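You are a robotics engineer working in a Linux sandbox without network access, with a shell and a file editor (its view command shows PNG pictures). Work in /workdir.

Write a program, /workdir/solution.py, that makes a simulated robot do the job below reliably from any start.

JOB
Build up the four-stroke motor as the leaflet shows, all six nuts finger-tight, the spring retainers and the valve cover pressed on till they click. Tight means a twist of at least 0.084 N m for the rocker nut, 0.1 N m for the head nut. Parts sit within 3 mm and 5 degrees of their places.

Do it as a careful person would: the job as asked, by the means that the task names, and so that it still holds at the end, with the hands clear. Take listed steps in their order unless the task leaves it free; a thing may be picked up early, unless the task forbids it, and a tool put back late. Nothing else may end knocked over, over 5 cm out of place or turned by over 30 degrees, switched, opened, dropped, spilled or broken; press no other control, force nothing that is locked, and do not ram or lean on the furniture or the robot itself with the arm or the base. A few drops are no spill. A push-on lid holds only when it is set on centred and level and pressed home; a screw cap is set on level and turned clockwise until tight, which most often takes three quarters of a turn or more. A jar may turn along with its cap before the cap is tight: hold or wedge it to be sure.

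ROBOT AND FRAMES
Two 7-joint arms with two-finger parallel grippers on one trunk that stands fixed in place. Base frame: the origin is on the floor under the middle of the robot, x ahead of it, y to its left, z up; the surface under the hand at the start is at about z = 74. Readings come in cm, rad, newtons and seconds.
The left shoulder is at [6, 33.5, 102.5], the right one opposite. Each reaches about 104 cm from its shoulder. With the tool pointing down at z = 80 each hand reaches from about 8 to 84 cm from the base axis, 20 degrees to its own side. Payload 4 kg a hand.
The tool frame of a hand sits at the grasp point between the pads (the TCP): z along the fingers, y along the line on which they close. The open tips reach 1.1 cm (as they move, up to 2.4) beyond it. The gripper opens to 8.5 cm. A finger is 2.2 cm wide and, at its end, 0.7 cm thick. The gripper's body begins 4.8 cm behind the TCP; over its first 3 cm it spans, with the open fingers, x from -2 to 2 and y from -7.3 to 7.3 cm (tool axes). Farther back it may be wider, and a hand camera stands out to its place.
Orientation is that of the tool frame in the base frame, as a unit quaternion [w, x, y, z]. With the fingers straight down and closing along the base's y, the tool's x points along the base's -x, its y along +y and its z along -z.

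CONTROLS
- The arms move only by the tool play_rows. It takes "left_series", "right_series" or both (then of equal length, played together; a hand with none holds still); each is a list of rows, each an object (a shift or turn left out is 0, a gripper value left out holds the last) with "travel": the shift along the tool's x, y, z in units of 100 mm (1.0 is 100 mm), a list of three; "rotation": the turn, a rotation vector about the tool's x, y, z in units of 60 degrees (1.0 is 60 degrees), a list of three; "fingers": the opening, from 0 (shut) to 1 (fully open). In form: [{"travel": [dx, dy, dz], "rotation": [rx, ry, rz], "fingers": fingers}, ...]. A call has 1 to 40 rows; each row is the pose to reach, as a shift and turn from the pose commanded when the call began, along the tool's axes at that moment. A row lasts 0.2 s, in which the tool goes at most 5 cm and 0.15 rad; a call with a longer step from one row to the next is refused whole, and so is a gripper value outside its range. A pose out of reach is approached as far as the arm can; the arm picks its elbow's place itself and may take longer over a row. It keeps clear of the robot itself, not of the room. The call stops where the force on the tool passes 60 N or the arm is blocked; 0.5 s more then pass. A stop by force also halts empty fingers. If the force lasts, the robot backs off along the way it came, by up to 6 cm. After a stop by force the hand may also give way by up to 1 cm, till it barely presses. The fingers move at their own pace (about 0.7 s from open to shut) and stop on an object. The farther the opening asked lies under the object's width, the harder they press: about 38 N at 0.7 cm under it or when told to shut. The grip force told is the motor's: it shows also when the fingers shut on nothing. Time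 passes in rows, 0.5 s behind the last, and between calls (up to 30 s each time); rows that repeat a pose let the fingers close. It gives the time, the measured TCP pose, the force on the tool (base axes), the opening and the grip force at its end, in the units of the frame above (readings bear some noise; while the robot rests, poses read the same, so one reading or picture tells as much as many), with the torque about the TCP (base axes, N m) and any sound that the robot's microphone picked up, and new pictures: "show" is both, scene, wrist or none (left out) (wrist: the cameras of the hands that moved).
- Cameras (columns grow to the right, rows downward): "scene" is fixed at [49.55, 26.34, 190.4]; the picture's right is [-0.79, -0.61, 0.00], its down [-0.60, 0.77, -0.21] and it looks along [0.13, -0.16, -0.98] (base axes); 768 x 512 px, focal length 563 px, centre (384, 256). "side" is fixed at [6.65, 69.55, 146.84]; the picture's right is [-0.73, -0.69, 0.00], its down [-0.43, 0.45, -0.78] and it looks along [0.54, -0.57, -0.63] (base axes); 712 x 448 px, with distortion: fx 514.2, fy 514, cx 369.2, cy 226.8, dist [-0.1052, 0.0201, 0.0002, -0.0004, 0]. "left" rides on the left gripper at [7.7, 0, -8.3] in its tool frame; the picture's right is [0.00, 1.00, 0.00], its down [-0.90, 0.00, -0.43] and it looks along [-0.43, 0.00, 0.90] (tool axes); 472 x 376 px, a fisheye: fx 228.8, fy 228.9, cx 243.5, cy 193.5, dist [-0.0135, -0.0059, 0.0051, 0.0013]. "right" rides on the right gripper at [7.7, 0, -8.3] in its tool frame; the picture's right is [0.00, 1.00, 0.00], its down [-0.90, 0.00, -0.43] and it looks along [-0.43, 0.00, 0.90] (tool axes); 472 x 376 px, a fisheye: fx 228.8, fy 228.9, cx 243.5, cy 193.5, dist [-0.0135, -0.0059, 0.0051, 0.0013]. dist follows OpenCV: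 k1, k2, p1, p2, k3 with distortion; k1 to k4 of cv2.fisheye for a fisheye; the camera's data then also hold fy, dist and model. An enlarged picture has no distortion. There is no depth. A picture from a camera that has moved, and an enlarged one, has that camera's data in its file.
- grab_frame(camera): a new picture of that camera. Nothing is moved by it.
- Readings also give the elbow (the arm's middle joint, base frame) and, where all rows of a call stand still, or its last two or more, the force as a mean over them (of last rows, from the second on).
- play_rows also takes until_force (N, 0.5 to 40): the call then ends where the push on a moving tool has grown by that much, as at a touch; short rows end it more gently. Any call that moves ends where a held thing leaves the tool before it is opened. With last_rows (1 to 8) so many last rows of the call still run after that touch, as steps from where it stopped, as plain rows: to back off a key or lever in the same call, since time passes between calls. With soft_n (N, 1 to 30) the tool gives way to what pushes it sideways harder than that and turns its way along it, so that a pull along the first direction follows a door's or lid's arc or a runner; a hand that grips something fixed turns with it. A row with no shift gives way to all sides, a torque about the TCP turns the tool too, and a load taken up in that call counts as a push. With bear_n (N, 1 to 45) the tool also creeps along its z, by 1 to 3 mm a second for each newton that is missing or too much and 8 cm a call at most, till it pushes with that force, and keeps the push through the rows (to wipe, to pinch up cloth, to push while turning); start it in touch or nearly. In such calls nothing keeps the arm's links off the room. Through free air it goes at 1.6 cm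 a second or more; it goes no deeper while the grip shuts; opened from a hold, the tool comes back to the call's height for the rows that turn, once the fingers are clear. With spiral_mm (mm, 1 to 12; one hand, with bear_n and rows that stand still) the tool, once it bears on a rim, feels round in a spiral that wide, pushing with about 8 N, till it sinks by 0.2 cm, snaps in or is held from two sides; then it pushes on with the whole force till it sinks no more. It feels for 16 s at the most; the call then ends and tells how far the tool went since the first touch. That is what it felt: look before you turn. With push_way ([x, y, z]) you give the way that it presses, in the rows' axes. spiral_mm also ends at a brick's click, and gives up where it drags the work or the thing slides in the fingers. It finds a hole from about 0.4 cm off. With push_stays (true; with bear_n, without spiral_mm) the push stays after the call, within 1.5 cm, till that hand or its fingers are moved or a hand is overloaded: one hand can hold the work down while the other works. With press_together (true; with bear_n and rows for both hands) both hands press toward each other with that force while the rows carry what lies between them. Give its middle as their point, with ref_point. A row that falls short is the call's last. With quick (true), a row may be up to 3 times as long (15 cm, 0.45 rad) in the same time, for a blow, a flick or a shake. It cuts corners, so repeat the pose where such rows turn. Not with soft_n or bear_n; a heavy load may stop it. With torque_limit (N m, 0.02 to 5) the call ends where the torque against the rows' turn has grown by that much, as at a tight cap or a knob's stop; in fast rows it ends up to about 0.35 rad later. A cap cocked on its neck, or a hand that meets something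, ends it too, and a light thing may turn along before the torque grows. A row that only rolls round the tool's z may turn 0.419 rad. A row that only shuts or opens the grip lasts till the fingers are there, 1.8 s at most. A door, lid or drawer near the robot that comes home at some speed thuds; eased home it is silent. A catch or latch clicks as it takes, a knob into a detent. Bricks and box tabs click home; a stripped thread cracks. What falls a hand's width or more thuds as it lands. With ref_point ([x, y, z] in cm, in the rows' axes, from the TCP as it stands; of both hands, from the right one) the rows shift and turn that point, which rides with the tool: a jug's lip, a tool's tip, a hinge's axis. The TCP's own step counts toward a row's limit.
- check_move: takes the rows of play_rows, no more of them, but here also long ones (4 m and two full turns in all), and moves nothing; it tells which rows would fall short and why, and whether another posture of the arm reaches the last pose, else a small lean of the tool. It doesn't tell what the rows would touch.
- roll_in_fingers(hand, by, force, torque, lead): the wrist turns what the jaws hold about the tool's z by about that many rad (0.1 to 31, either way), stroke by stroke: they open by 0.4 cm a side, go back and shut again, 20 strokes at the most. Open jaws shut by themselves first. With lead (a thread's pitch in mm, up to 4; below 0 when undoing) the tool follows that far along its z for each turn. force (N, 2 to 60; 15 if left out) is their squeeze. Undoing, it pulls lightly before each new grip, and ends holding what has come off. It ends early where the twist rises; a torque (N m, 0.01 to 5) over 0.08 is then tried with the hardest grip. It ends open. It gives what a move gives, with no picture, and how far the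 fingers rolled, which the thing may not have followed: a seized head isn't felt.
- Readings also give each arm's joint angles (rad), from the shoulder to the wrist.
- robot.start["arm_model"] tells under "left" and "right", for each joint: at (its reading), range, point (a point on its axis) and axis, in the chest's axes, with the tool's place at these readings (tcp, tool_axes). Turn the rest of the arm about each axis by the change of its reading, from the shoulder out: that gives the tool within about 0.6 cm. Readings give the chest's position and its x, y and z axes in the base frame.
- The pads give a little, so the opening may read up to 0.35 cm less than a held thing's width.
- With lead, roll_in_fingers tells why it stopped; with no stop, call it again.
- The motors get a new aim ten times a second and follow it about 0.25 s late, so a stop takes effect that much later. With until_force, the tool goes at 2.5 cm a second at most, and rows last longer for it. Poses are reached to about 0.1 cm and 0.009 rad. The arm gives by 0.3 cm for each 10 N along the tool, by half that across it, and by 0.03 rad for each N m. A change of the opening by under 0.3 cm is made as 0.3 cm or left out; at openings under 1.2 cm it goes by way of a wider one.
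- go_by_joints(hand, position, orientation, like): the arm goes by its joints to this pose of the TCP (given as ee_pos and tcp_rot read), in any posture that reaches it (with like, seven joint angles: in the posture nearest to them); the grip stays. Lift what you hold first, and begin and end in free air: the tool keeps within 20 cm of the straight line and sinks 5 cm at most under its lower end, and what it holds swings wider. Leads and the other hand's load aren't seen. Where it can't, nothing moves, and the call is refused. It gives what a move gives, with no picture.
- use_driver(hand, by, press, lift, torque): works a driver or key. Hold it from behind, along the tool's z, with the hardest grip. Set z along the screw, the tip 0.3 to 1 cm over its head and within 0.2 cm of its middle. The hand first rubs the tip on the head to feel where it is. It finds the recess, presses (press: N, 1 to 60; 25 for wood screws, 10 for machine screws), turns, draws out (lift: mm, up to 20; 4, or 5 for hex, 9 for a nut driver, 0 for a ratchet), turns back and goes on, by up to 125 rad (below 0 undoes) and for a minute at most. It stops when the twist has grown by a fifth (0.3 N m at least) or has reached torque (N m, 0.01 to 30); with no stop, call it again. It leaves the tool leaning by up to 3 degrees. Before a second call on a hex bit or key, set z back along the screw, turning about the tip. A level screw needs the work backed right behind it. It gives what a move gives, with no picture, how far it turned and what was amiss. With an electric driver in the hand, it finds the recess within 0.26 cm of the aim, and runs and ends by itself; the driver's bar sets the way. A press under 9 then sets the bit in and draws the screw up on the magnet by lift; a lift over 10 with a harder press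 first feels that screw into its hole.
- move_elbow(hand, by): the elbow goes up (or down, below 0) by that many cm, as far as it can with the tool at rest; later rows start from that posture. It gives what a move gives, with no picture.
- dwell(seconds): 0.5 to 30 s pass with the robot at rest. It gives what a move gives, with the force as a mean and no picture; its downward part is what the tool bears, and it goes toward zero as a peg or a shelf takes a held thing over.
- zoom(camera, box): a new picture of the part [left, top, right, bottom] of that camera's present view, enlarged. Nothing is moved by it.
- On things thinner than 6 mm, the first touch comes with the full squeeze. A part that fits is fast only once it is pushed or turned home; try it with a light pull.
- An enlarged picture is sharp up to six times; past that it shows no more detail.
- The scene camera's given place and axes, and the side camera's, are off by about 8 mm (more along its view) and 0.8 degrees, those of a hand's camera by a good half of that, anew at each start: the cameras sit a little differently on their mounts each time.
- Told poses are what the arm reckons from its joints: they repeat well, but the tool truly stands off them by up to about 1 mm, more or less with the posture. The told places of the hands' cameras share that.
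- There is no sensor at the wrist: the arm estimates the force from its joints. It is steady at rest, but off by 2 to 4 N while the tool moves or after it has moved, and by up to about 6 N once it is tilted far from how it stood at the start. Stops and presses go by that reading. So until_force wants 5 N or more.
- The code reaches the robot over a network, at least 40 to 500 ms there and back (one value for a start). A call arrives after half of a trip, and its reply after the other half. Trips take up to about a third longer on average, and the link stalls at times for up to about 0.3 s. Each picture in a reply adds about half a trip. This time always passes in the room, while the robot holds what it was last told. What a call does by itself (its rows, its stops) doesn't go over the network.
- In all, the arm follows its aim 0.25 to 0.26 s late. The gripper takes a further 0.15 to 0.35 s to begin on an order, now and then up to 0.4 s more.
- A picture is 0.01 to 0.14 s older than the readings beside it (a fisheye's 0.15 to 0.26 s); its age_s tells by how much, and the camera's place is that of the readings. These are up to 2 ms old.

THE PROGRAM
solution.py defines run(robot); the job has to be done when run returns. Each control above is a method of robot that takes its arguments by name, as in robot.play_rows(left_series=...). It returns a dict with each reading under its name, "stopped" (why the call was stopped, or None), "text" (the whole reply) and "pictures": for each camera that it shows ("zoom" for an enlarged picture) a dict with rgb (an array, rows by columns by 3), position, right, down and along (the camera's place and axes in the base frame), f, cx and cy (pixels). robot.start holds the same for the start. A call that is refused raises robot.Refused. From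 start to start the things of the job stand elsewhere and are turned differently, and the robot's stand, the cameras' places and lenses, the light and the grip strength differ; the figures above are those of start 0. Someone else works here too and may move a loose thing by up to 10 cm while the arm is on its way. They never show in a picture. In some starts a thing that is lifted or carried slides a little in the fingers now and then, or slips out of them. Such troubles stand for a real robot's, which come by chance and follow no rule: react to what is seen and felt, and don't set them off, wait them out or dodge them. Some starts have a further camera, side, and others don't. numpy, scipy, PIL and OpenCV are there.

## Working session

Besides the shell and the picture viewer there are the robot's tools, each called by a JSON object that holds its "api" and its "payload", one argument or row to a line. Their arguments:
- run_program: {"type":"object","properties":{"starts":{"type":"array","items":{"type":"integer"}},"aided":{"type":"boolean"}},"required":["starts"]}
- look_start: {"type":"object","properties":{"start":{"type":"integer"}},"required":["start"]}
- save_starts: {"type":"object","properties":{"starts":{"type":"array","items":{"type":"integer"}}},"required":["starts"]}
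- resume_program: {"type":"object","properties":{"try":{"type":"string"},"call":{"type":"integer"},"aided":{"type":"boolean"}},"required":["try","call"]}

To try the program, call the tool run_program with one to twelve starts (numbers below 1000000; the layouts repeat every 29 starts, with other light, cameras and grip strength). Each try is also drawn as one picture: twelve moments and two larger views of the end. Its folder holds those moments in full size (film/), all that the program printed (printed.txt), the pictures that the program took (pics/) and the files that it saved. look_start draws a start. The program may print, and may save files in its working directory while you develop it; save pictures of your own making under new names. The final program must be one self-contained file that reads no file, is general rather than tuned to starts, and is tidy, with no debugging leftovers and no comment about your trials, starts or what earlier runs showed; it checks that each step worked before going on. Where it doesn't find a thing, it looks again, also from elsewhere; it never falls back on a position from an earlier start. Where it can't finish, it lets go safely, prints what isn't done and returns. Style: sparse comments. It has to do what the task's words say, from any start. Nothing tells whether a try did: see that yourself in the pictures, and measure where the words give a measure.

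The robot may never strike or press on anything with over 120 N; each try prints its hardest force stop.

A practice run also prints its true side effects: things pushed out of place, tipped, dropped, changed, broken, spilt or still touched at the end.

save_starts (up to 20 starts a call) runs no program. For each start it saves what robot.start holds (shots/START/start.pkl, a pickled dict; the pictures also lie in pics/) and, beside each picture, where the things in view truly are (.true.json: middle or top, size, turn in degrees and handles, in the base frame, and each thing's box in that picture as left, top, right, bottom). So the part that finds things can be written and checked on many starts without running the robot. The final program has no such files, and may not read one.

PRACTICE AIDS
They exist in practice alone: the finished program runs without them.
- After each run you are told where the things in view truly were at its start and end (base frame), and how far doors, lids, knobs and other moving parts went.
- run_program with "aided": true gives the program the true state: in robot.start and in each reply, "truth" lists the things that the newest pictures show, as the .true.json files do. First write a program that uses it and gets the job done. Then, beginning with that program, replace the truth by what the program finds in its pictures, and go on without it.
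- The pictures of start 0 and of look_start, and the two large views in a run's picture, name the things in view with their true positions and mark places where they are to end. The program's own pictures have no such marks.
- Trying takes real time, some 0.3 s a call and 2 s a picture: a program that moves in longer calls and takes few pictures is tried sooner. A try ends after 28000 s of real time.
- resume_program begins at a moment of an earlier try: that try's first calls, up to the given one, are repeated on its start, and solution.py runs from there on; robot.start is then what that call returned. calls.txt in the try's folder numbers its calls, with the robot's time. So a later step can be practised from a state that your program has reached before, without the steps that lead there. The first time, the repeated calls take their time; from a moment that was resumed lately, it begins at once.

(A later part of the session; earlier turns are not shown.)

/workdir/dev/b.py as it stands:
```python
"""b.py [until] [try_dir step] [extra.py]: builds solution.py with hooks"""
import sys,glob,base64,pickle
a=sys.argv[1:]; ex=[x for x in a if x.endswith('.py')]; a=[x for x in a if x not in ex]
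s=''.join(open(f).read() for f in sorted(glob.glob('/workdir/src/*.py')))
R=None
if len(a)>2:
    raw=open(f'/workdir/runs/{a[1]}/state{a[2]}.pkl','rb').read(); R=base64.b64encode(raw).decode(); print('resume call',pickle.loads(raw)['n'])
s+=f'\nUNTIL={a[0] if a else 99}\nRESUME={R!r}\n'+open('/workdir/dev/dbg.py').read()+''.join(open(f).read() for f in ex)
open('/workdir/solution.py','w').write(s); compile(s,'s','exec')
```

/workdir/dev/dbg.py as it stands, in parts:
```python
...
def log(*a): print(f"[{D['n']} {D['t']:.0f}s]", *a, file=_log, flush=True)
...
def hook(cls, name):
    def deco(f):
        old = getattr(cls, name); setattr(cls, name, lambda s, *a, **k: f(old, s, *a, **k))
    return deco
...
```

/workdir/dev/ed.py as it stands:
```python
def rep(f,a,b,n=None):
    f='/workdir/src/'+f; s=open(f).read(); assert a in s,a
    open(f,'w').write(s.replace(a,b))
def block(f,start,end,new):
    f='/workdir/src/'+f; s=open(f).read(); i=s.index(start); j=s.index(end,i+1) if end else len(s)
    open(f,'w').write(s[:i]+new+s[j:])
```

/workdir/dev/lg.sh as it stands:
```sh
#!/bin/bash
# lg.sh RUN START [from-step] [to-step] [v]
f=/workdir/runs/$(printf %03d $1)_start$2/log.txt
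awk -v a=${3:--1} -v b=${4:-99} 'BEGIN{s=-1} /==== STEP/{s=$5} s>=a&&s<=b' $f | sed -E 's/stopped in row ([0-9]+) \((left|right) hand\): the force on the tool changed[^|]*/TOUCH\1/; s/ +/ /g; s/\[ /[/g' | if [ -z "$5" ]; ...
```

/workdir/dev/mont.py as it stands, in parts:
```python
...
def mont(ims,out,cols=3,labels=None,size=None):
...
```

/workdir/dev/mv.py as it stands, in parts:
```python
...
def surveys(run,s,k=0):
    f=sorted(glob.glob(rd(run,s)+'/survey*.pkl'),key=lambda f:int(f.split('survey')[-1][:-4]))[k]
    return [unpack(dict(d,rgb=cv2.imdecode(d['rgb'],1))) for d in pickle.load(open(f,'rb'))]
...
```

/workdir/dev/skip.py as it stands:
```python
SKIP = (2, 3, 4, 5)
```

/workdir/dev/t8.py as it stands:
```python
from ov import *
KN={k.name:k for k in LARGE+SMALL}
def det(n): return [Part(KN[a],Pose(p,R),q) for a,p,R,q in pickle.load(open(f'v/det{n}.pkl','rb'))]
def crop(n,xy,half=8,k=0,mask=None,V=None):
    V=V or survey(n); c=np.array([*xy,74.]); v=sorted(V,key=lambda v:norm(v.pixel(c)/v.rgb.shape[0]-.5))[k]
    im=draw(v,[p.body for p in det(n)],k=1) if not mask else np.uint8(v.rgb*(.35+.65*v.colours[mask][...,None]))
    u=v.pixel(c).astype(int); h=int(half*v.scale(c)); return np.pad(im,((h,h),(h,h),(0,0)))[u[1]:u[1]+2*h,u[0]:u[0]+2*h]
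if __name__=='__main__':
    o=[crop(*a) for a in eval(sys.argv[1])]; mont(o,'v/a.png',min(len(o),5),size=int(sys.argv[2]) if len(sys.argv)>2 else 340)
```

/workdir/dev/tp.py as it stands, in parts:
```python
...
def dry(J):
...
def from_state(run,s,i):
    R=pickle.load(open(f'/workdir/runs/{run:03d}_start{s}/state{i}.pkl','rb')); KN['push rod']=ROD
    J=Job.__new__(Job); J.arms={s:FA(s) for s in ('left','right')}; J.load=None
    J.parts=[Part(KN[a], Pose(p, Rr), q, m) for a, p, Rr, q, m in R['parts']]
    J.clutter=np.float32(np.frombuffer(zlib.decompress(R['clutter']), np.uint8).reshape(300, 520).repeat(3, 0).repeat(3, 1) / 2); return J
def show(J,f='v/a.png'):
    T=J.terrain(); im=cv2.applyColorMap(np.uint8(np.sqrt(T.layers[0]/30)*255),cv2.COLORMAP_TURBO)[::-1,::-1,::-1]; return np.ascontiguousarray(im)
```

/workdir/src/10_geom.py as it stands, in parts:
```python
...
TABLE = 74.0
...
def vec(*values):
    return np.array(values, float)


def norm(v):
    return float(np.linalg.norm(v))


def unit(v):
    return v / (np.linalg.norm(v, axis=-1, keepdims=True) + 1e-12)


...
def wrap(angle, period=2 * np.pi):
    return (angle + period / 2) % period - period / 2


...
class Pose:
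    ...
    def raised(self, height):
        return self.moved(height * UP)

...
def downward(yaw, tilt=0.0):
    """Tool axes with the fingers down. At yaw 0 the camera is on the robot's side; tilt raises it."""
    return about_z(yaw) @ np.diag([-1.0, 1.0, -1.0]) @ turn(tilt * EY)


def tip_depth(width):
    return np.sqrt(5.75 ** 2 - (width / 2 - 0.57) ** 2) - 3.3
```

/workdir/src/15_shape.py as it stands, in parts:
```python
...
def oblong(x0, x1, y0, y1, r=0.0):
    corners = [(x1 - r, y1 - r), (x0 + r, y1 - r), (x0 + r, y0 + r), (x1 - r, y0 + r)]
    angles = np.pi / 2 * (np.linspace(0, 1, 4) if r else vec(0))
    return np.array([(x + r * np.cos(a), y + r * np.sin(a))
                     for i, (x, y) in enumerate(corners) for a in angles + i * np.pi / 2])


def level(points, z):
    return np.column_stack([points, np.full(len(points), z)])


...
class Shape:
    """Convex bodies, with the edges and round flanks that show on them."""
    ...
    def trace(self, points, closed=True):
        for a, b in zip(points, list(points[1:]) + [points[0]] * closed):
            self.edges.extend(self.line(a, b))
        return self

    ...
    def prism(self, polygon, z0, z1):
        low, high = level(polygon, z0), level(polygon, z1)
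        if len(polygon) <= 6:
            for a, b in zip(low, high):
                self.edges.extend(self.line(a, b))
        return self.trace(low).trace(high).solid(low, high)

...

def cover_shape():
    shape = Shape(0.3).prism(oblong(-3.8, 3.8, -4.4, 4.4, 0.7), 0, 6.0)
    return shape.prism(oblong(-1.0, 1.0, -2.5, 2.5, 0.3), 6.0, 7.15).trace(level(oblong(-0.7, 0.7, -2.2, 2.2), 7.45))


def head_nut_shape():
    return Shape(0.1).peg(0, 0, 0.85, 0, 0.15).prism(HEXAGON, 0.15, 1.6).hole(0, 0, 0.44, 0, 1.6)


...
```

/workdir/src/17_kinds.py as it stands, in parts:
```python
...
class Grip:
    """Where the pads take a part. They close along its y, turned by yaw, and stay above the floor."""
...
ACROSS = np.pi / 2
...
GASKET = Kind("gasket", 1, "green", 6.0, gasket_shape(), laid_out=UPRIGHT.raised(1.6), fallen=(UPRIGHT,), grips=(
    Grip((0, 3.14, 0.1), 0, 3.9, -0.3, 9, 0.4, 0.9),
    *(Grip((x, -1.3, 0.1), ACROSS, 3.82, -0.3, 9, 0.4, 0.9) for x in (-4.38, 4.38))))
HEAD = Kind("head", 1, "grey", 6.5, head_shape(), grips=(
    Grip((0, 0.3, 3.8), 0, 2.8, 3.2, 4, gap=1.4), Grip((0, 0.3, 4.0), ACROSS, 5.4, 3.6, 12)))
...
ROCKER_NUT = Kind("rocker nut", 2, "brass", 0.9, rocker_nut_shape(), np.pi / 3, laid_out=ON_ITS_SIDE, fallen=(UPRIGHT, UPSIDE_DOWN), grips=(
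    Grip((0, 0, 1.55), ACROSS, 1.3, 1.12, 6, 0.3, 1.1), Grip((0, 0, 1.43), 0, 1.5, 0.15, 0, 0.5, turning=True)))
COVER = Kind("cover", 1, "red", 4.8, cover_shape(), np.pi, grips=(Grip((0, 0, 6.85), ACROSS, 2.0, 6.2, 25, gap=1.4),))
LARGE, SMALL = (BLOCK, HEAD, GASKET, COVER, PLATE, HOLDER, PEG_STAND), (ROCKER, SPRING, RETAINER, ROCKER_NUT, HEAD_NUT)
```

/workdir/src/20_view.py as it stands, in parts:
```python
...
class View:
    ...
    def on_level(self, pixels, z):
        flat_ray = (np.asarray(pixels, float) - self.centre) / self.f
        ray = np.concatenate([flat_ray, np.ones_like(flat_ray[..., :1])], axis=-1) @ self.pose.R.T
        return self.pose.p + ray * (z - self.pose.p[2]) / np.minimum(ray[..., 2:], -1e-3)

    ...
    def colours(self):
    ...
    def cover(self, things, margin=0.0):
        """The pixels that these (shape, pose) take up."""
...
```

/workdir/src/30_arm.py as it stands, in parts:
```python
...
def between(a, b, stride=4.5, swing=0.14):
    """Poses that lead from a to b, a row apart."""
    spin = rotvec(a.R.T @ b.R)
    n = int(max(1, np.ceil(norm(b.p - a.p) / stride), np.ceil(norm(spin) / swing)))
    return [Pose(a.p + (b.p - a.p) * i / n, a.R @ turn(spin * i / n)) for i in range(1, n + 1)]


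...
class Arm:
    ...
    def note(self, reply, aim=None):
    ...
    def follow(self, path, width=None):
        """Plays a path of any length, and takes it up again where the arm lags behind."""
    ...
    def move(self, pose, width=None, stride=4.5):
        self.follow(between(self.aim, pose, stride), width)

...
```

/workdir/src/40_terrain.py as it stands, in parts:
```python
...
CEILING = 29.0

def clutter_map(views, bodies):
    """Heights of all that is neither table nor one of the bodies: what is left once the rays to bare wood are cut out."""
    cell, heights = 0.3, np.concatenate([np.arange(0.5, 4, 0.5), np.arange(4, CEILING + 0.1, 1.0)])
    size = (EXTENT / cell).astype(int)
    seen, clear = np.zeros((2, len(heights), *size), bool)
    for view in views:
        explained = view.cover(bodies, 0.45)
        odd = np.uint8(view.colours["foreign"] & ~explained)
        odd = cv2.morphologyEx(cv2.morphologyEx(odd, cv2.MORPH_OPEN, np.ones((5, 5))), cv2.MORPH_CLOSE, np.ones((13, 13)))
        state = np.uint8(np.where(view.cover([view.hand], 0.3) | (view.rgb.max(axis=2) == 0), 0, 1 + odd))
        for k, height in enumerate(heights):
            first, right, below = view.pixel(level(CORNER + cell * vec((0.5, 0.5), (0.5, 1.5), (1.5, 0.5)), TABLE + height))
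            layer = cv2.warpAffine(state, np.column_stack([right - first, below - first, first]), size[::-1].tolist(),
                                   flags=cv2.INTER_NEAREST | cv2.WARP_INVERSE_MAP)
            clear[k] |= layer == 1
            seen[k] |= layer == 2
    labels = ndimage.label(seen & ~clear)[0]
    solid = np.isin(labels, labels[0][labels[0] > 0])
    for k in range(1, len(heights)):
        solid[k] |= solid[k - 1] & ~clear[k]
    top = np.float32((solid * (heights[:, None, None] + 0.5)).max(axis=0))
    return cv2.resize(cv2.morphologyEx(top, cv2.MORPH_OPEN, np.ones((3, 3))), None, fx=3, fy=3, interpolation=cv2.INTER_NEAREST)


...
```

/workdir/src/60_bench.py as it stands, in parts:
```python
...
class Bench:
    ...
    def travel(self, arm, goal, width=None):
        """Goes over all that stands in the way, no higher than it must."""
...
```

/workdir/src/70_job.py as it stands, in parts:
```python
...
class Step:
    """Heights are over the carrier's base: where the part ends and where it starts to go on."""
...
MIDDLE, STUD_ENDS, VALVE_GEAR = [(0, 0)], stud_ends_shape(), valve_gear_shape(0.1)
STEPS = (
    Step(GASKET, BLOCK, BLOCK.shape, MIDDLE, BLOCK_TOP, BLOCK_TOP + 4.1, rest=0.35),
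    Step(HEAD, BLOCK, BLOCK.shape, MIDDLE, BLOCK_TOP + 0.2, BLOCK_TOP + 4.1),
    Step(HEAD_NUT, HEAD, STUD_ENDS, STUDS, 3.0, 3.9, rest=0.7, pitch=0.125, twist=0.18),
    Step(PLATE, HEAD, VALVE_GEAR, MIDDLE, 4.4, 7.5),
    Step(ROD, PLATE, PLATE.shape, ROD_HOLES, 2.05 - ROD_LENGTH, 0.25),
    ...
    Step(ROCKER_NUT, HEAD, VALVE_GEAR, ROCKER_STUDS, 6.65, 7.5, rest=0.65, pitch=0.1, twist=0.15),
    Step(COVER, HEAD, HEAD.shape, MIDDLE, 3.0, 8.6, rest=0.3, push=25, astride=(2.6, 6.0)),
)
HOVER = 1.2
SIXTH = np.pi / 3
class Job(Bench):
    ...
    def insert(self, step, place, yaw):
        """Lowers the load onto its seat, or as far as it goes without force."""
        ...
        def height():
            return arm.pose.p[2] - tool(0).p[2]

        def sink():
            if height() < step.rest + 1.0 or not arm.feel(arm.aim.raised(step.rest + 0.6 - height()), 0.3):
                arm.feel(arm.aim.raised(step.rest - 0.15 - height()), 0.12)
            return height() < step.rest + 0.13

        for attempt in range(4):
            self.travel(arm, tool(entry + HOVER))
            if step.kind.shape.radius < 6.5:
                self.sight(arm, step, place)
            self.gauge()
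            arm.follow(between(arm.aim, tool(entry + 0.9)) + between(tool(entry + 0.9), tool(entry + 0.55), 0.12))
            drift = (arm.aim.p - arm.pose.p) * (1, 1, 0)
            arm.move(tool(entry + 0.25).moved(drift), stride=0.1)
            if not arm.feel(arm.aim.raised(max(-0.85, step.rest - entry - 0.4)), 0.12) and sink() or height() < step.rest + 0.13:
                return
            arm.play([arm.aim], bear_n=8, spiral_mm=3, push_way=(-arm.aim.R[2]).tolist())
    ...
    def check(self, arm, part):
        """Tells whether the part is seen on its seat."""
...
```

```bash
cd /workdir; cat > /tmp/e.py <<'E'
import sys; sys.path.insert(0,'/workdir/dev')
from ed import *
block('15_shape.py','def cover_shape','def head_nut_shape','''def cover_shape():
    shape = Shape(0.2).prism(oblong(-3.8, 3.8, -4.5, 4.5, 0.75), 0, 6.13)
    return shape.prism(oblong(-1.2, 1.2, -2.8, 2.8, 0.35), 6.2, 7.3).trace(level(oblong(-0.9, 0.9, -2.5, 2.5), 7.6))


''')
rep('17_kinds.py','Grip((0, 0, 6.85), ACROSS, 2.0, 6.2, 25, gap=1.4)','Grip((0, 0, 6.9), ACROSS, 2.4, 6.35, 25, gap=1.4)')
rep('70_job.py','Step(COVER, HEAD, HEAD.shape,','Step(COVER, HEAD, VALVE_GEAR,')
rep('70_job.py','astride=(2.6, 6.0)','astride=(3.2, 6.2)')
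rep('70_job.py','''        for attempt in range(4):
            self.travel(arm, tool(entry + HOVER))
            if step.kind.shape.radius < 6.5:''','''        for attempt in range(4):
            self.travel(arm, tool(entry + HOVER))
            if step.kind.shape.radius < 6.5:''')
E
python /tmp/e.py; cat > /tmp/x.py <<'E'

@hook(Job, 'fetch')
def _(old, s, step, place):
    if not D.get('x'):
        D['x'] = 1
        nut = [p for p in s.parts if p.kind is ROCKER_NUT][-1]
        arm = min(s.arms.values(), key=lambda a: norm(a.pose.p - nut.centre))
        s.parts.remove(nut); q, off = s.check(arm, nut); s.parts.append(nut)
        pose = nut.pose @ off
        yaws = [pose.yaw + ACROSS + k * SIXTH for k in range(6)]
        yaw = min(yaws, key=lambda y: abs(wrap(y - arm.aim.yaw - np.pi)))
        tool = Pose(vec(*pose.p[:2], nut.pose.p[2] + 1.2 + tip_depth(1.3)), downward(yaw))
        arm.follow(between(arm.aim, tool.raised(1.5)) + between(tool.raised(1.5), tool, .3), 2.1)
        for tq in (.1, .15, .2, .3, .6):
            r = arm.robot.roll_in_fingers(hand=arm.side, by=2.0, lead=1.0, torque=tq); arm.note(r)
            s.check(arm, nut)
        log(r['text'])
        arm.move(arm.aim.raised(3))
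    return old(s, step, place)
@hook(Arm, 'play')
def _(old, s, path, *a, **k):
    r = old(s, path, *a, **k)
    if 'bear_n' in k: log('RAW', [l for l in s.text.split('\n') if not l.startswith(('left_', 'right_', 'chest'))])
    return r
E
python dev/b.py 99 026_start12 17 dev/skip.py /tmp/x.py; python - <<E
import sys; sys.path.insert(0,'dev')
from sv import *
print(COVER.shape.radius, HEAD.shape.radius, GASKET.shape.radius)
E
```

```text
resume call 587
6.6639997671284075 9.728905373404366 7.693495257691073
```

{"api": "resume_program", "payload": {
  "try": "026_start12",
  "call": 587
}}

```text
start 12: the program ran to its end; ended at 1210 s after 41 calls; force stops 0; side effects: none; picture: runs/027_start12/film.png
truly, at the start (base frame, cm): head gasket middle [70.9, 28.8, 75.7], turned -91.0 degrees; cylinder head middle [44.0, 23.3, 77.7], turned -56.0 degrees; guide plate middle [55.7, 41.5, 74.8], turned 75.0 degrees; push rod middle [67.8, -11.7, 80.1], turned -100.0 degrees; blue valve spring middle [63.4, 17.8, 75.2], turned -10.0 degrees; rocker arm middle [45.1, 0.6, 74.6], turned 84.0 degrees; push rod middle [66.9, -16.5, 80.1], turned -100.0 degrees; blue valve spring middle [70.4, 13.3, 75.2], turned -51.0 degrees; rocker arm middle [52.9, -18.8, 74.6], turned 86.0 degrees; head nut middle [52.9, -0.8, 74.8], turned -163.0 degrees; head nut middle [46.9, -13.3, 74.8], turned -31.0 degrees; head nut middle [52.1, -7.6, 74.8], turned -126.0 degrees; head nut middle [70.6, -22.9, 74.8], turned 77.0 degrees; spring retainer middle [60.9, -13.6, 74.4], turned -178.0 degrees; spring retainer middle [66.4, -24.5, 74.4], turned -89.0 degrees; rocker nut middle [68.7, -32.8, 74.6], turned -82.0 degrees
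truly, at the end (base frame, cm): head gasket middle [61.9, 7.0, 83.3], turned -91.0 degrees; cylinder head middle [60.3, 7.0, 87.1], turned -90.0 degrees; guide plate middle [63.2, 6.9, 88.6], turned -91.0 degrees; blue valve spring middle [59.5, 8.8, 87.6], turned -101.0 degrees; rocker arm middle [62.0, 8.9, 90.4], turned 90.0 degrees; blue valve spring middle [59.4, 5.0, 87.6], turned -22.0 degrees; rocker arm middle [61.9, 5.0, 90.4], turned 90.0 degrees; head nut middle [52.9, -0.8, 74.8], turned -163.0 degrees; head nut middle [46.9, -13.3, 74.8], turned -31.0 degrees; head nut middle [52.1, -7.6, 74.8], turned -126.0 degrees; head nut middle [70.6, -22.9, 74.8], turned 77.0 degrees; spring retainer middle [59.4, 8.9, 89.2], turned 173.0 degrees; spring retainer middle [59.3, 5.1, 89.2], turned -56.0 degrees; rocker nut middle [52.8, -26.2, 74.6], turned 12.0 degrees; valve cover middle [62.0, 7.0, 90.1], turned -90.0 degrees; push rod stand middle [67.5, -14.2, 75.8], turned -100.0 degrees
EXC AttributeError("'NoneType' object has no attribute 'pose'")
```

```bash
cd /workdir; W=330 dev/lg.sh 27 12 17 17 v | cut -c1-330 | grep -v '^ *[~^]*$' | head -70
```

```text
[590 1137s] ==== STEP 17 cover (0, 0) real 604
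[591 1137s] check rocker nut q 0.14 d(base) [0.02 -0.04 0.27] d(tool) [0.02 -0.04 -0.27] r(tool) [-0. 0. -0.8] at [62.18 5.03 90.32] 
[592 1141s] . l 7 g2.1 [62.16 5.01 93.73] e [-0.02 -0.02 0.03] F [0.1 -0.2 0.7] M0.08 w 2.09 0.1 q7 1.4 
[593 1144s] . l 0 {'hand': 'left', 'by': 2.0, 'lead': 1.0, 'torque': 0.1} [62.17 5.01 93.73] e F [0.1 -0.1 0.8] M0.08 w 0.0 30.6 q7 1.4 fingers rolled: 0.0 | strokes: 0 | stopped: the jaws are shut, and hold nothing
[594 1144s] check rocker nut q 0.0 d(base) [0. 0. 0.] d(tool) [0. 0. 0.] r(tool) [0. 0. 0.] at [62.16 5.07 90.05] 
[595 1146s] . l 0 {'hand': 'left', 'by': 2.0, 'lead': 1.0, 'torque': 0.15} [62.16 5.01 93.73] e F [0.2 -0.1 0.8] M0.08 w 0.0 30.6 q7 1.4 fingers rolled: 0.0 | strokes: 0 | stopped: the jaws are shut, and hold nothing
[596 1146s] check rocker nut q 0.0 d(base) [0. 0. 0.] d(tool) [0. 0. 0.] r(tool) [0. 0. 0.] at [62.16 5.07 90.05] 
[597 1150s] . l 0 {'hand': 'left', 'by': 2.0, 'lead': 1.0, 'torque': 0.2} [62.17 5.01 93.73] e F [0.2 0.1 0.9] M0.09 w 0.0 30.3 q7 1.4 fingers rolled: 0.0 | strokes: 0 | stopped: the jaws are shut, and hold nothing
[598 1150s] check rocker nut q 0.0 d(base) [0. 0. 0.] d(tool) [0. 0. 0.] r(tool) [0. 0. 0.] at [62.16 5.07 90.05] 
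[599 1153s] . l 0 {'hand': 'left', 'by': 2.0, 'lead': 1.0, 'torque': 0.3} [62.16 5.01 93.73] e F [0.2 -0.1 0.8] M0.08 w 0.0 30.8 q7 1.4 fingers rolled: 0.0 | strokes: 0 | stopped: the jaws are shut, and hold nothing
[600 1153s] check rocker nut q 0.0 d(base) [0. 0. 0.] d(tool) [0. 0. 0.] r(tool) [0. 0. 0.] at [62.16 5.07 90.05] 
[601 1156s] . l 0 {'hand': 'left', 'by': 2.0, 'lead': 1.0, 'torque': 0.6} [62.16 5.01 93.73] e F [0.2 0. 0.9] M0.08 w 0.0 30.6 q7 1.4 fingers rolled: 0.0 | strokes: 0 | stopped: the jaws are shut, and hold nothing
[602 1156s] check rocker nut q 0.0 d(base) [0. 0. 0.] d(tool) [0. 0. 0.] r(tool) [0. 0. 0.] at [62.16 5.07 90.05] 
[602 1156s] time_s: 1155.8
left_ee_pos: [62.16, 5.01, 93.73]
left_tcp_rot: [0.001, -0.505, 0.863, -0.003]
left_ft_force: [0.2, 0.0, 0.9]
left_mean force: [0.16, -0.06, 0.83]
left_moment: [-0.03, 0.14, 0.08]
left_grip_width: 0.0
left_grip_force: 30.6
left_joint angles: [0.234, 0.927, -0.625, 0.88, 0.489, 1.449, 1.379]
left_elbow: [38.7, 25.91, 128.01]
right_ee_pos: [40.07, -46.05, 105.84]
right_tcp_rot: [-0.003, 1.0, 0.002, 0.001]
right_ft_force: [-0.6, 0.6, 0.6]
right_mean force: [-0.54, 0.58, 0.58]
right_moment: [-0.17, 0.04, -0.01]
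right_grip_width: 2.48
right_grip_force: 0.0
right_joint angles: [-0.033, 0.14, 0.398, 1.676, -0.061, 1.339, 0.445]
right_elbow: [12.11, -33.8, 144.12]
chest position: [0.0, -0.0, 102.47]
chest axes: [[1.0, 0.0, 0.0], [0.0, 1.0, 0.0], [0.0, 0.0, 1.0]]
fingers rolled: 0.0
strokes: 0
stopped: the jaws are shut, and hold nothing
[603 1158s] . l 2 [62.14 4.97 96.77] e [-0.02 -0.04 0.04] F [0. -0.5 -1.1] M-0.08 w 0.0 30.3 q7 1.4 
[603 1158s] PLAN cover [66.84 43.43 77.65] q0.69 left final cost 0.9 grip 0 slant 2 2 roll 0.0 -0.5 0.2s
[604 1163s] . l 20 g8.5 [62.15 6.9 101.98] e [0.05 -0.07 -0.03] F [0.3 -1.6 0.3] M0.07 w 8.53 0.2 q7 -0.5 
[605 1164s] . dwell [62.15 6.9 101.98] e [0.05 -0.07 -0.03] 
[606 1164s] sight head q 0.88 d(base) [-0.22 -0.1 0. ] d(tool) [-0.22 0.1 -0.01] r(tool) [-0. 0. 0.] at [61.95 6.87 83.4 ] 
[607 1169s] . l 17 g3.8 [66.69 43.41 85.32] e [0.01 -0. 0.01] F [0. -1.3 0.2] M0.05 w 3.79 0.0 q7 -0.1 
[608 1170s] . dwell [66.69 43.41 85.37] e [0.01 -0. 0.06] 
[609 1170s] locate cover q 0.76 d(base) [0.12 0.02 -0. ] d(tool) [0.12 -0.01 0.01] r(tool) [0. 0. -0.4] at [66.95 43.45 74. ] 
[610 1173s] . l 4 [66.81 43.4 84.63] e [-0.01 -0.04 0.07] F [1.1 -0.7 -0.2] M0.00 w 3.79 0.2 q7 -0.1 
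[611 1175s] . l 6 {'until_force': 8} [66.87 43.47 82.82] e [-0.01 0.03 0.01] F [-1. -1.2 0.5] M-0.01 w 3.79 0.0 q7 -0.1 
[612 1177s] . l 1 g1.6 [66.87 43.48 82.86] e [-0.01 0.04 0.05] F [-0.7 -1.1 0.1] M-0.06 w 2.39 37.1 q7 -0.1 
[613 1178s] . l 4 [66.9 43.44 84.37] e [0.02 -0. 0.06] F [0.2 -1.3 -2.5] M-0.18 w 2.39 37.7 q7 -0.1 
[614 1183s] . l 17 [61.89 6.81 102.05] e [0.02 -0.05 -0.01] F [-0.3 -2.5 -1.7] M-0.01 w 2.39 37.5 q7 -0.5 
[615 1184s] . dwell [61.88 6.81 102.03] e [0.01 -0.05 -0.03] 
[616 1184s] gauge cover q 0.76 d(base) [-0.14 -0.04 -0.15] d(tool) [-0.15 0.04 0.14] r(tool) [-0.2 -0.9 0.1] at [61.78 6.81 93.02] 
[617 1186s] . l 5 [61.92 6.88 101.58] e [0.04 0.01 0.02] F [-0.6 -1.8 -1.2] M0.15 w 2.39 36.7 q7 -0.5 
[618 1188s] . l 5 [61.93 6.85 101.23] e [0.08 -0.01 -0.03] F [-0.6 -1.6 -0.7] M0.21 w 2.39 37.5 q7 -0.5 
[619 1190s] . l 8 {'until_force': 6} [61.88 6.87 100.38] e [0.03 0.01 -0.03] F [-0.6 -1.4 -1.9] M0.12 w 2.39 37.3 q7 -0.5 
[620 1194s] . l 14 {'until_force': 6} [61.86 6.82 96.38] e [0.01 -0.04 0.04] F [-0.2 -1.5 -1.2] M0.20 w 2.39 36.8 q7 -0.5 
[621 1196s] . l 7 {'until_force': 6} [61.84 6.85 95.71] e [-0.01 -0.01 0.19] F [-0.8 -1.5 2.4] M0.18 w 2.39 37.2 q7 -0.6 
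[622 1198s] . l 1 g3.0 [61.84 6.85 95.7 ] e [-0.01 -0.01 0.18] F [-0.7 -1.2 0.6] M0.17 w 3.04 0.5 q7 -0.6 
[623 1200s] . l 5 [61.74 6.81 97.88] e [-0.02 -0.05 -0.03] F [-0.2 -1.1 -0.4] M-0.04 w 3.04 0.2 q7 -0.6 
[624 1202s] . dwell [61.75 6.81 97.9 ] e [-0.01 -0.05 -0.01] 
[625 1203s] . l 1 g3.2 [61.75 6.85 97.93] e [-0.01 -0.01 0.02] F [-1.2 -1.8 1.4] M0.00 w 3.32 0.1 q7 -0.6 
[626 1205s] . l 6 [62.48 6.83 95.58] e [-0. -0.02 -0.01] F [0. -1.3 -0.4] M0.26 w 3.32 0.0 q7 -0.5 
[627 1208s] . l 12 {'bear_n': 25} [62.59 6.83 94.78] e [0.11 -0.02 -0.81] F [-2.9 2. 25.7] M0.09 w 2.93 3.5 q7 -0.6 heard: snap
[627 1208s] RAW ['time_s: 1208.3', "left joints allow a turn about the tool's z of: [4.014, -2.793]", 'heard: snap']
[628 1210s] . l 4 [62.43 6.82 95.75] e [-0.16 -0.01 -2.03] F [-1.4 -2.5 1. ] M0.07 w 3.16 0.1 q7 -0.6 stopped in row 4 (left hand): the held thing left the tool; RESYNC
[628 1210s] Traceback (most recent call last):
 File "solution.py", line 1554, in mount
 return self.attempt(step, place)
 File "solution.py", line 1545, in attempt
 self.press(step, arm, part)
```

```bash
cd /workdir
python - <<E
import sys; sys.path.insert(0,'dev')
from tp import *
from PIL import Image
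ims=[]
for s in (13,14):
    J=from_state(24,s,0); ims.append(cv2.resize(show(J),None,fx=.6,fy=.6)); 
    ims.append(cv2.resize(np.array(Image.open(f'shots/{s}/pics/000_scene.png').convert('RGB')),(810,540)))
Image.fromarray(np.vstack([np.hstack(ims[:2]),np.hstack(ims[2:])])).save('v/a.png')
E
```

```text
(no output)
```

View /workdir/v/a.png

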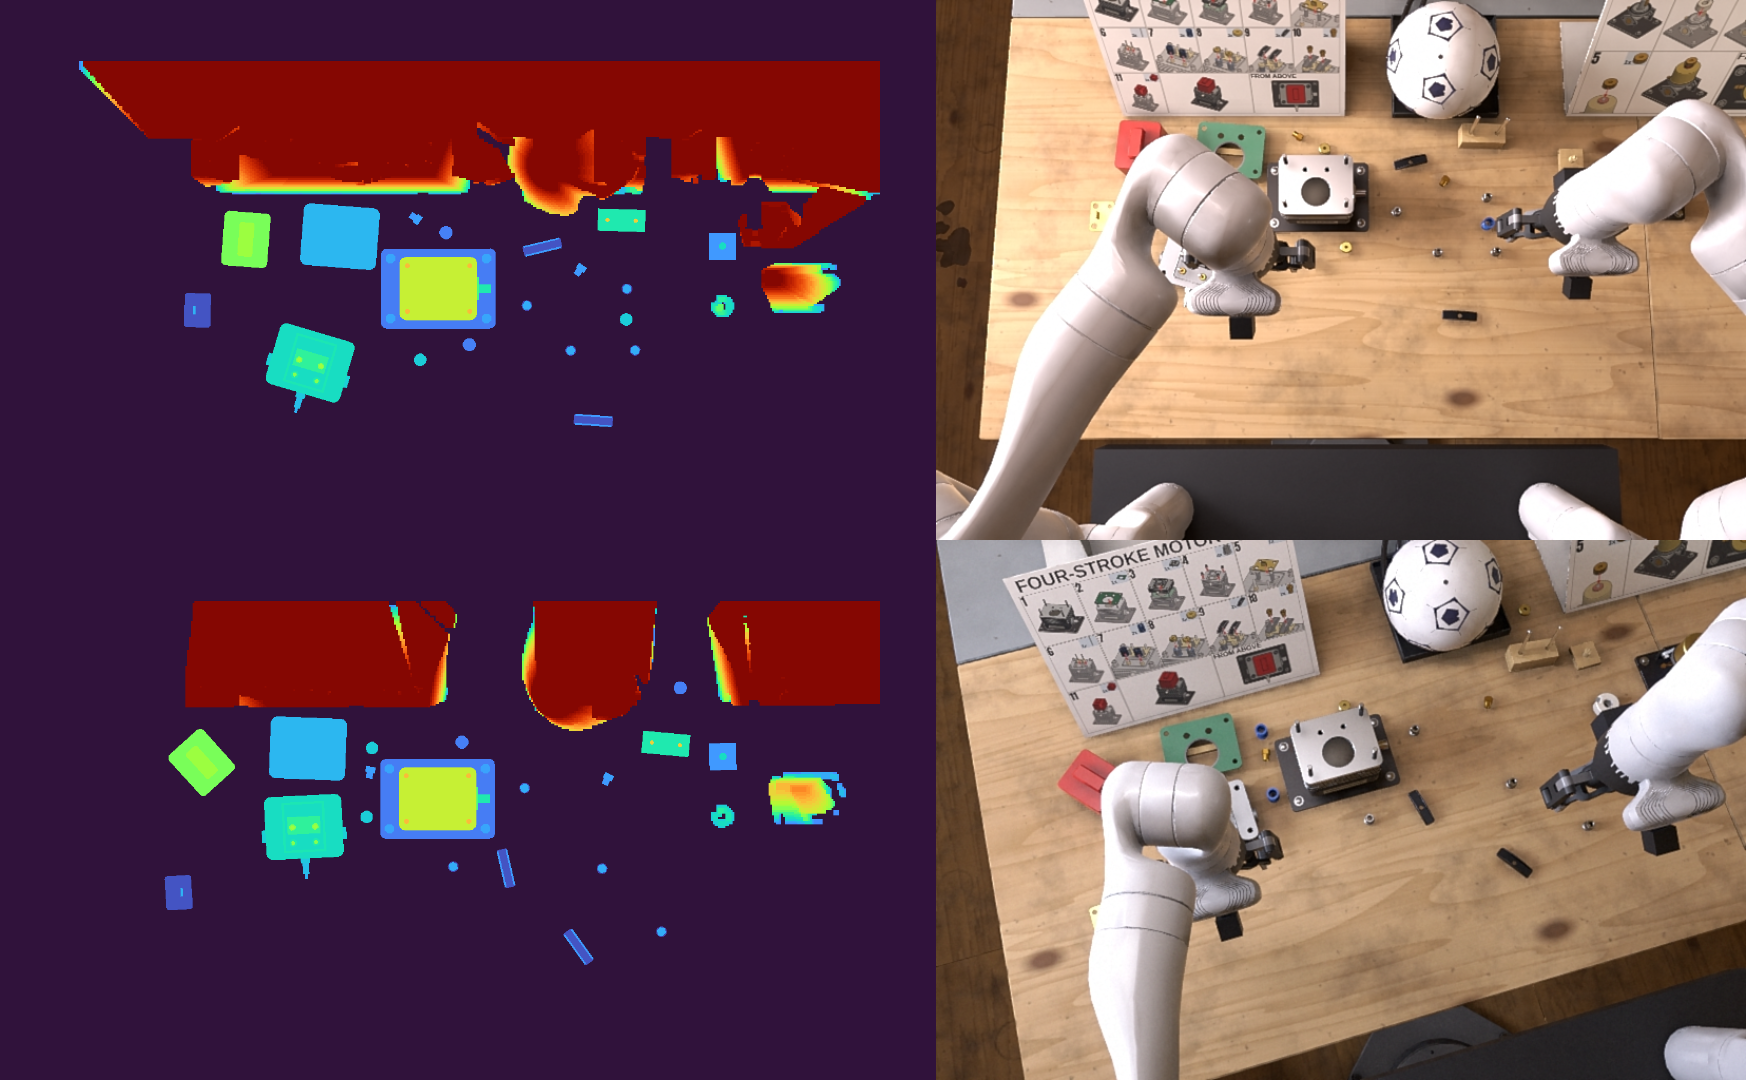

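```bash
cd /workdir; cat > /tmp/c.py <<'E'
import sys,time; sys.path.insert(0,'dev')
from mv import *
def cloud(V):
    sift=cv2.SIFT_create(1500); F=[]
    for v in V:
        k,d=sift.detectAndCompute(cv2.cvtColor(v.rgb,cv2.COLOR_RGB2GRAY),np.uint8(v.colours['foreign']&~v.cover([v.hand],.5)))
        F.append((np.array([p.pt for p in k]).reshape(-1,2),d))
    out=[]
    for i,j in itertools.combinations(range(len(V)),2):
        if not 5<norm(V[i].pose.p-V[j].pose.p)<30 or min(len(F[i][0]),len(F[j][0]))<5: continue
        m=[(a.queryIdx,a.trainIdx) for a,b in cv2.BFMatcher().knnMatch(F[i][1],F[j][1],2) if a.distance<.8*b.distance]
        if not m: continue
        a,b=np.array(m).T; ra=unit(V[i].on_level(F[i][0][a],TABLE)-V[i].pose.p); rb=unit(V[j].on_level(F[j][0][b],TABLE)-V[j].pose.p)
        n=np.cross(ra,rb); base=V[j].pose.p-V[i].pose.p; t=np.sum(np.cross(base,rb)*n,1)/np.sum(n*n,1); gap=np.abs(unit(n)@base)
        P=V[i].pose.p+ra*t[:,None]; out.append(P[(gap<.25)&(P[:,2]>73)&(P[:,2]<110)])
    return np.vstack(out)
from PIL import Image
ims=[]
for run,s in ((24,12),(24,13),(24,14),(24,15),(22,0)):
    V=surveys(run,s); t=time.time(); P=cloud(V); print(s,len(P),time.time()-t,V[0].rgb.shape)
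    im=np.zeros((360,900,3),np.uint8)
    for p in P:
        c=(255,80,80) if p[1]>5 else (80,255,80) if p[1]>-25 else (120,120,255)
        cv2.circle(im,(int((p[0]-60)*7),int(350-(p[2]-74)*9)),1,c,-1); cv2.circle(im,(int(620-p[1]*4),int(350-(p[0]-40)*4)),1,c,-1)
    ims.append(im)
    Q=P[(P[:,1]>5)&(P[:,0]>76)&(P[:,2]>77)]
    for k in range(6):
        A=np.c_[np.ones(len(Q)),Q[:,1]-30,Q[:,2]-74]; c=np.linalg.lstsq(A,Q[:,0],rcond=None)[0]; r=np.abs(A@c-Q[:,0]); Q=Q[r<max(.3,np.percentile(r,75))]
    print(c, np.degrees(np.arctan(c[2])),len(Q),Q[:,2].max())
mont(ims+[ims[0]*0],'v/a.png',2,['']*6,700) if 0 else Image.fromarray(np.vstack([np.hstack(ims[:2]),np.hstack(ims[2:4])])).save('v/a.png')
V=surveys(24,14); mont([v.rgb for v in V if v.pose.p[0]>75],'v/b.png',3,['']*6,500)
E
python /tmp/c.py
```

```text
12 157 2.9893100261688232 (697, 697, 3)
[78.33  0.02  0.58] 29.91487123190611 18 84.20813281985906
13 204 3.2230067253112793 (694, 694, 3)
[77.4  -0.    0.57] 29.63351995365021 48 86.83941064144831
14 187 3.226175546646118 (692, 692, 3)
[82.61 -0.01  0.57] 29.75393443534217 25 88.01187952299405
15 251 3.3302440643310547 (692, 692, 3)
[78.07  0.01  0.57] 29.818933692944682 51 85.17475563973836
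0 204 2.85878849029541 (694, 694, 3)
[78.57 -0.01  0.57] 29.777017097092433 33 89.03849353100756
```

View /workdir/v/b.png

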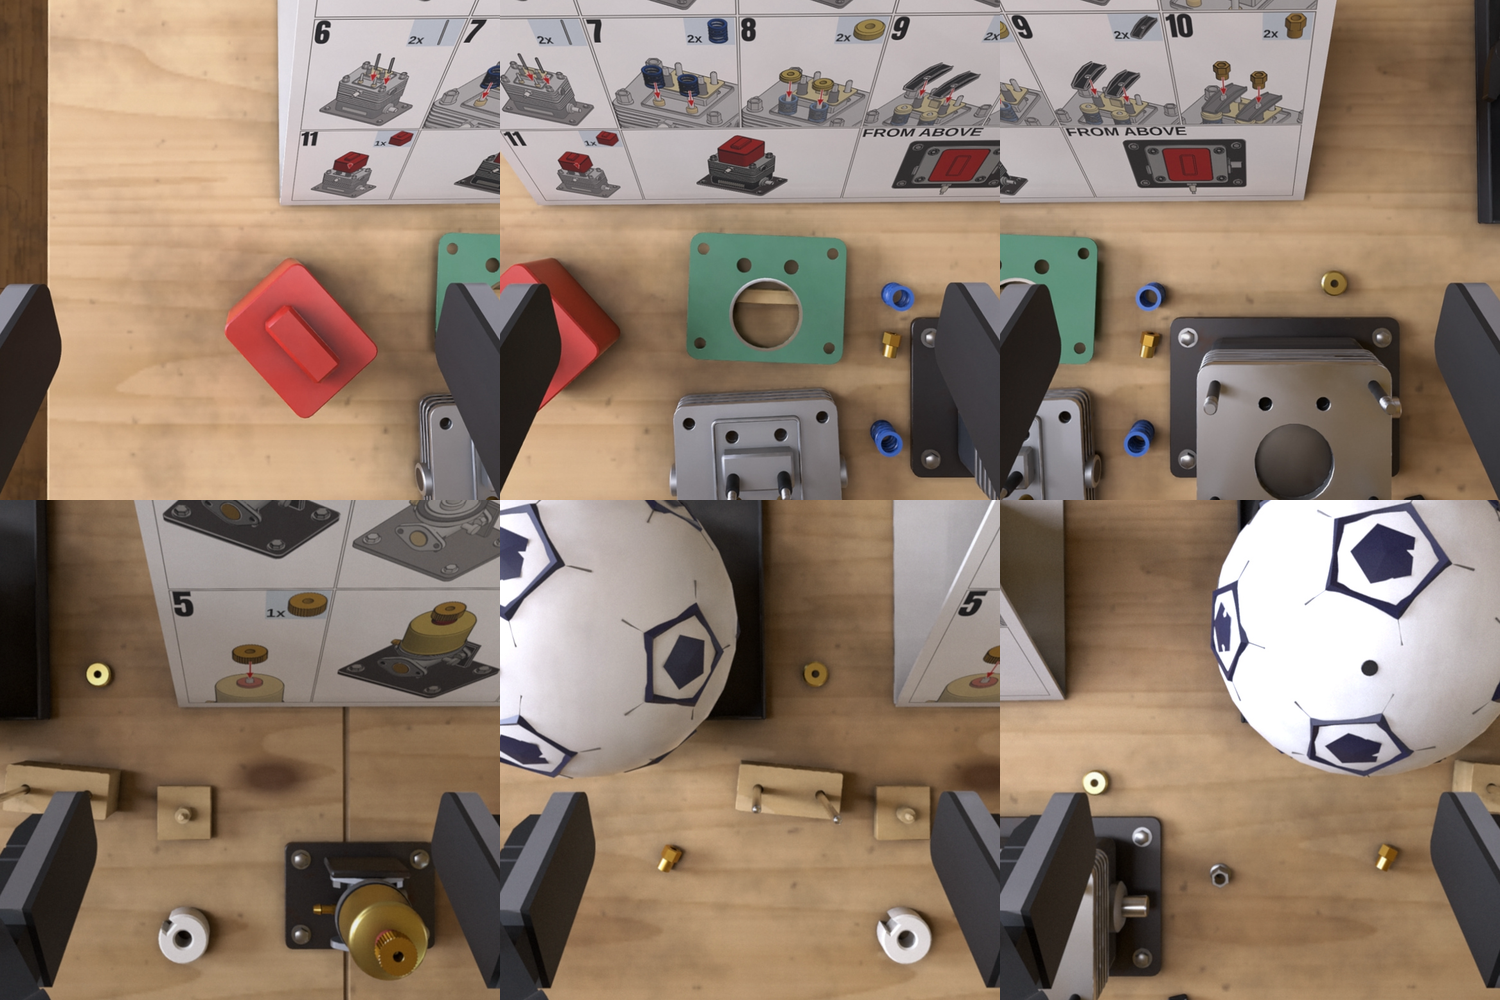

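```bash
cd /workdir
cat > /tmp/e.py <<'E'
import sys; sys.path.insert(0,'/workdir/dev')
from ed import *
rep('40_terrain.py','''    return cv2.resize(cv2.morphologyEx(top, cv2.MORPH_OPEN, np.ones((3, 3))), None, fx=3, fy=3, interpolation=cv2.INTER_NEAREST)
''','''    top = lean_boards(cv2.morphologyEx(top, cv2.MORPH_OPEN, np.ones((3, 3))), cell)
    return top.repeat(3, axis=0).repeat(3, axis=1)
''')
rep('40_terrain.py','def clutter_map(','''def lean_boards(top, cell):
    """What is tall and has a long, straight foot is a leaflet, and those lean back by 30 degrees."""
    x = cell * np.arange(len(top))[:, None]
    deep = ndimage.binary_opening(top > 0, np.ones((int(9 / cell), 1)))
    foot = np.where(deep.any(axis=0), cell * deep.argmax(axis=0), np.nan)
    span = int(18 / cell)
    for first in range(0, len(foot) - span):
        line = np.median(foot[first:first + span])
        on_line = np.abs(foot - line) < 0.5
        if on_line[first:first + span].mean() > 0.85:
            near = (np.abs(np.arange(len(foot)) - first - span / 2) < span / 2 + 3 / cell) & (foot > line - 0.5)
            top[:, near] = np.minimum(top[:, near], np.where(x < line - 0.5, CEILING, 1.5 + (x - line) / np.tan(np.pi / 6)))
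    return top


def clutter_map(''')
E
python /tmp/e.py; cat dev/sv.py | head -20; python - <<E
import sys; sys.path.insert(0,'dev')
from tp import *
from mv import surveys
from PIL import Image
ims=[]
for s in (12,13,14,15):
    J=from_state(24,s,0); J.clutter=lean_boards(J.clutter[::3,::3].copy(),.3).repeat(3,0).repeat(3,1); ims.append(cv2.resize(show(J),None,fx=.55,fy=.55)[:400])
    print(s,'; '.join(dry(J)),flush=True)
Image.fromarray(np.vstack([np.hstack(ims[:2]),np.hstack(ims[2:])])).save('v/a.png')
E
```

```text
import sys,pickle,glob; sys.path.insert(0,'/workdir/dev'); sys.path.insert(0,'/workdir')
from mont import mont
import numpy as np
G={}
for f in sorted(glob.glob('/workdir/src/*.py')): exec(compile(open(f).read(),f,'exec'),G)
globals().update({k:v for k,v in G.items() if not k.startswith('__')})
np.set_printoptions(precision=2,suppress=True,linewidth=200)
def view(c):
    M=np.array([c['right'],c['down'],c['along']],float).T; u,_,vt=np.linalg.svd(M)
    return View(c['rgb'],Pose(c['position'],u@vt),c['f'],np.array([c['cx'],c['cy']])-.5,Pose(c['p'],c['R']),c['w'])
def stations(n):
    S=pickle.load(open(glob.glob(f'/workdir/runs/007_start{n}/shots.pkl')[0],'rb')); out=[]; S=[c for c in S if c['tag']!='fingers']
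    for i in range(0,len(S),4):
        c=np.array([float(a) for a in S[i]['tag'].split()[1:]]+[74.]); out.append(merge([view(s) for s in S[i:i+4]],c,22))
    return out
if __name__=='__main__':
    V=stations(int(sys.argv[1])); print([(v.rgb.shape,v.pose.p,round(v.f)) for v in V])
    mont([V[i].rgb for i in (3,2,6,7,0,1,5,4)],'v/a.png',4,size=480)
12 gasket(71,29)l c0.8 g1 s0/0 0s; head(44,23)l c1.0 g0 s0/0 0s; head nut(47,-13)l c0.7 g0 s0/0 1s; head nut(52,-8)l c1.2 g0 s4/4 0s; head nut(70,-23)r c2.5 g0 s2/2 0s; head nut(53,-1)l c5.7 g0 s2/2 0s; guide plate(56,41)l c2.8 g0 s0/0 0s; push rod(67,-16)r c2.3 g0 s12/12 1s; push rod(68,-12)r c2.0 g0 s9/9 0s; spring(63,18)l c3.9 g0 s16/16 1s; spring(70,13)l STAGE c7.1 g0 s25/25 1s; spring(42,-10)l c1.6 g0 s4/4 0s; retainer(61,-14)r c2.5 g0 s0/0 0s; retainer(66,-24)r c2.3 g0 s0/0 0s; rocker(45,1)l c0.9 g0 s0/0 0s; rocker(53,-19)l c2.0 g0 s2/2 0s; rocker nut(69,-33)r STAGE c14.7 g1 s50/40 0s; rocker nut(46,-4)l c0.8 g0 s0/0 0s; rocker nut(53,-26)l STAGE c14.9 g1 s50/40 0s; rocker nut(46,-4)l c0.9 g0 s2/2 0s; cover(67,43)l c0.9 g0 s2/2 0s
13 gasket(71,23)l c0.8 g1 s0/0 0s; head(48,29)l c0.9 g1 s0/0 0s; head nut(52,-15)l c0.8 g0 s2/2 1s; head nut(59,-8)l c1.3 g0 s2/2 0s; head nut(62,-24)r c1.5 g0 s0/0 0s; head nut(52,-26)r c0.8 g0 s4/4 0s; guide plate(58,47)l c3.0 g0 s2/2 0s; push rod(73,-26)r c6.4 g0 s16/16 1s; push rod(73,-21)r c8.2 g0 s25/25 1s; spring(50,10)l c3.2 g0 s9/9 2s; spring(57,-24)r c2.2 g0 s4/4 0s; retainer(53,2)l STAGE c6.3 g0 s25/25 2s; retainer(46,-4)l c1.8 g0 s0/0 1s; retainer: FAIL [array([71.,  6., 74.])]; rocker(40,-19)l c0.9 g0 s0/0 0s; rocker(69,-10)l c6.5 g0 s20/20 0s; rocker nut: FAIL [array([ 65., -17.,  75.]), array([74., 11., 75.])]; rocker nut: FAIL [array([ 65., -17.,  75.]), array([74., 11., 75.])];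 cover(70,39)l c0.9 g0 s2/2 0s
14 gasket(75,29)l c1.1 g1 s4/4 0s; head(60,29)l c1.3 g1 s0/0 0s; head nut(55,-20)l c2.1 g0 s6/6 1s; head nut(45,-30)l c2.6 g0 s6/6 1s; head nut(69,-7)r STAGE c1.1 g0 s0/0 1s; head nut(44,0)l c0.6 g0 s0/0 1s; head nut(56,4)r STAGE c2.2 g0 s12/12 1s; head nut(48,4)l c0.9 g0 s4/4 0s; guide plate(51,50)l c3.3 g0 s0/0 0s; push rod(76,-33)r c3.9 g0 s20/20 1s; push rod(76,-29)r c5.1 g0 s25/25 0s; spring(75,18)l c2.9 g0 s12/12 1s; spring(64,19)l c3.4 g0 s12/12 0s; retainer(85,-33)r STAGE c9.9 g0 s30/30 1s; retainer(48,4)l c1.9 g0 s0/0 1s; retainer: FAIL [array([76.,  3., 74.])]; rocker(42,-16)l c1.5 g0 s2/2 0s; rocker(55,-4)l c2.5 g0 s2/2 0s; rocker nut: FAIL [array([71., 18., 75.]), array([ 70., -21.,  75.])]; rocker nut: FAIL [array([71., 18., 75.]), array([ 70., -21.,  75.])]; cover(73,46)l c1.6 g0 s9/9 0s
15 gasket(67,37)l c0.8 g1 s0/0 0s; head(42,22)l c1.1 g1 s4/4 0s; head nut(46,-3)l c0.6 g0 s0/0 1s; head nut(38,12)r STAGE c0.6 g0 s0/0 1s; head nut(48,0)r STAGE c0.6 g0 s0/0 1s; head nut(48,0)r STAGE c0.6 g0 s0/0 1s; head nut(48,0)l c0.6 g0 s0/0 1s; head nut(62,-3)l c1.5 g0 s6/6 0s; guide plate(61,54)l c2.7 g0 s0/0 0s; push rod(72,-18)r c5.5 g0 s25/25 1s; push rod: FAIL [array([ 72., -13.,  80.])]; spring(56,6)l c2.0 g0 s12/12 1s; spring(70,-24)r c4.3 g0 s12/12 0s; retainer(64,-21)r STAGE c1.6 g0 s0/0 2s; retainer(50,0)l c1.8 g0 s0/0 1s; retainer: FAIL [array([68.,  5., 74.])]; rocker(57,-16)l c1.6 g0 s2/2 0s; rocker(61,-9)l c4.2 g0 s12/12 0s; rocker nut: FAIL [array([71., 22., 75.]), array([73.,  2., 75.])]; rocker nut: FAIL [array([71., 22., 75.]), array([73.,  2., 75.])]; cover(74,61)l c2.1 g0 s9/9 0s
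```

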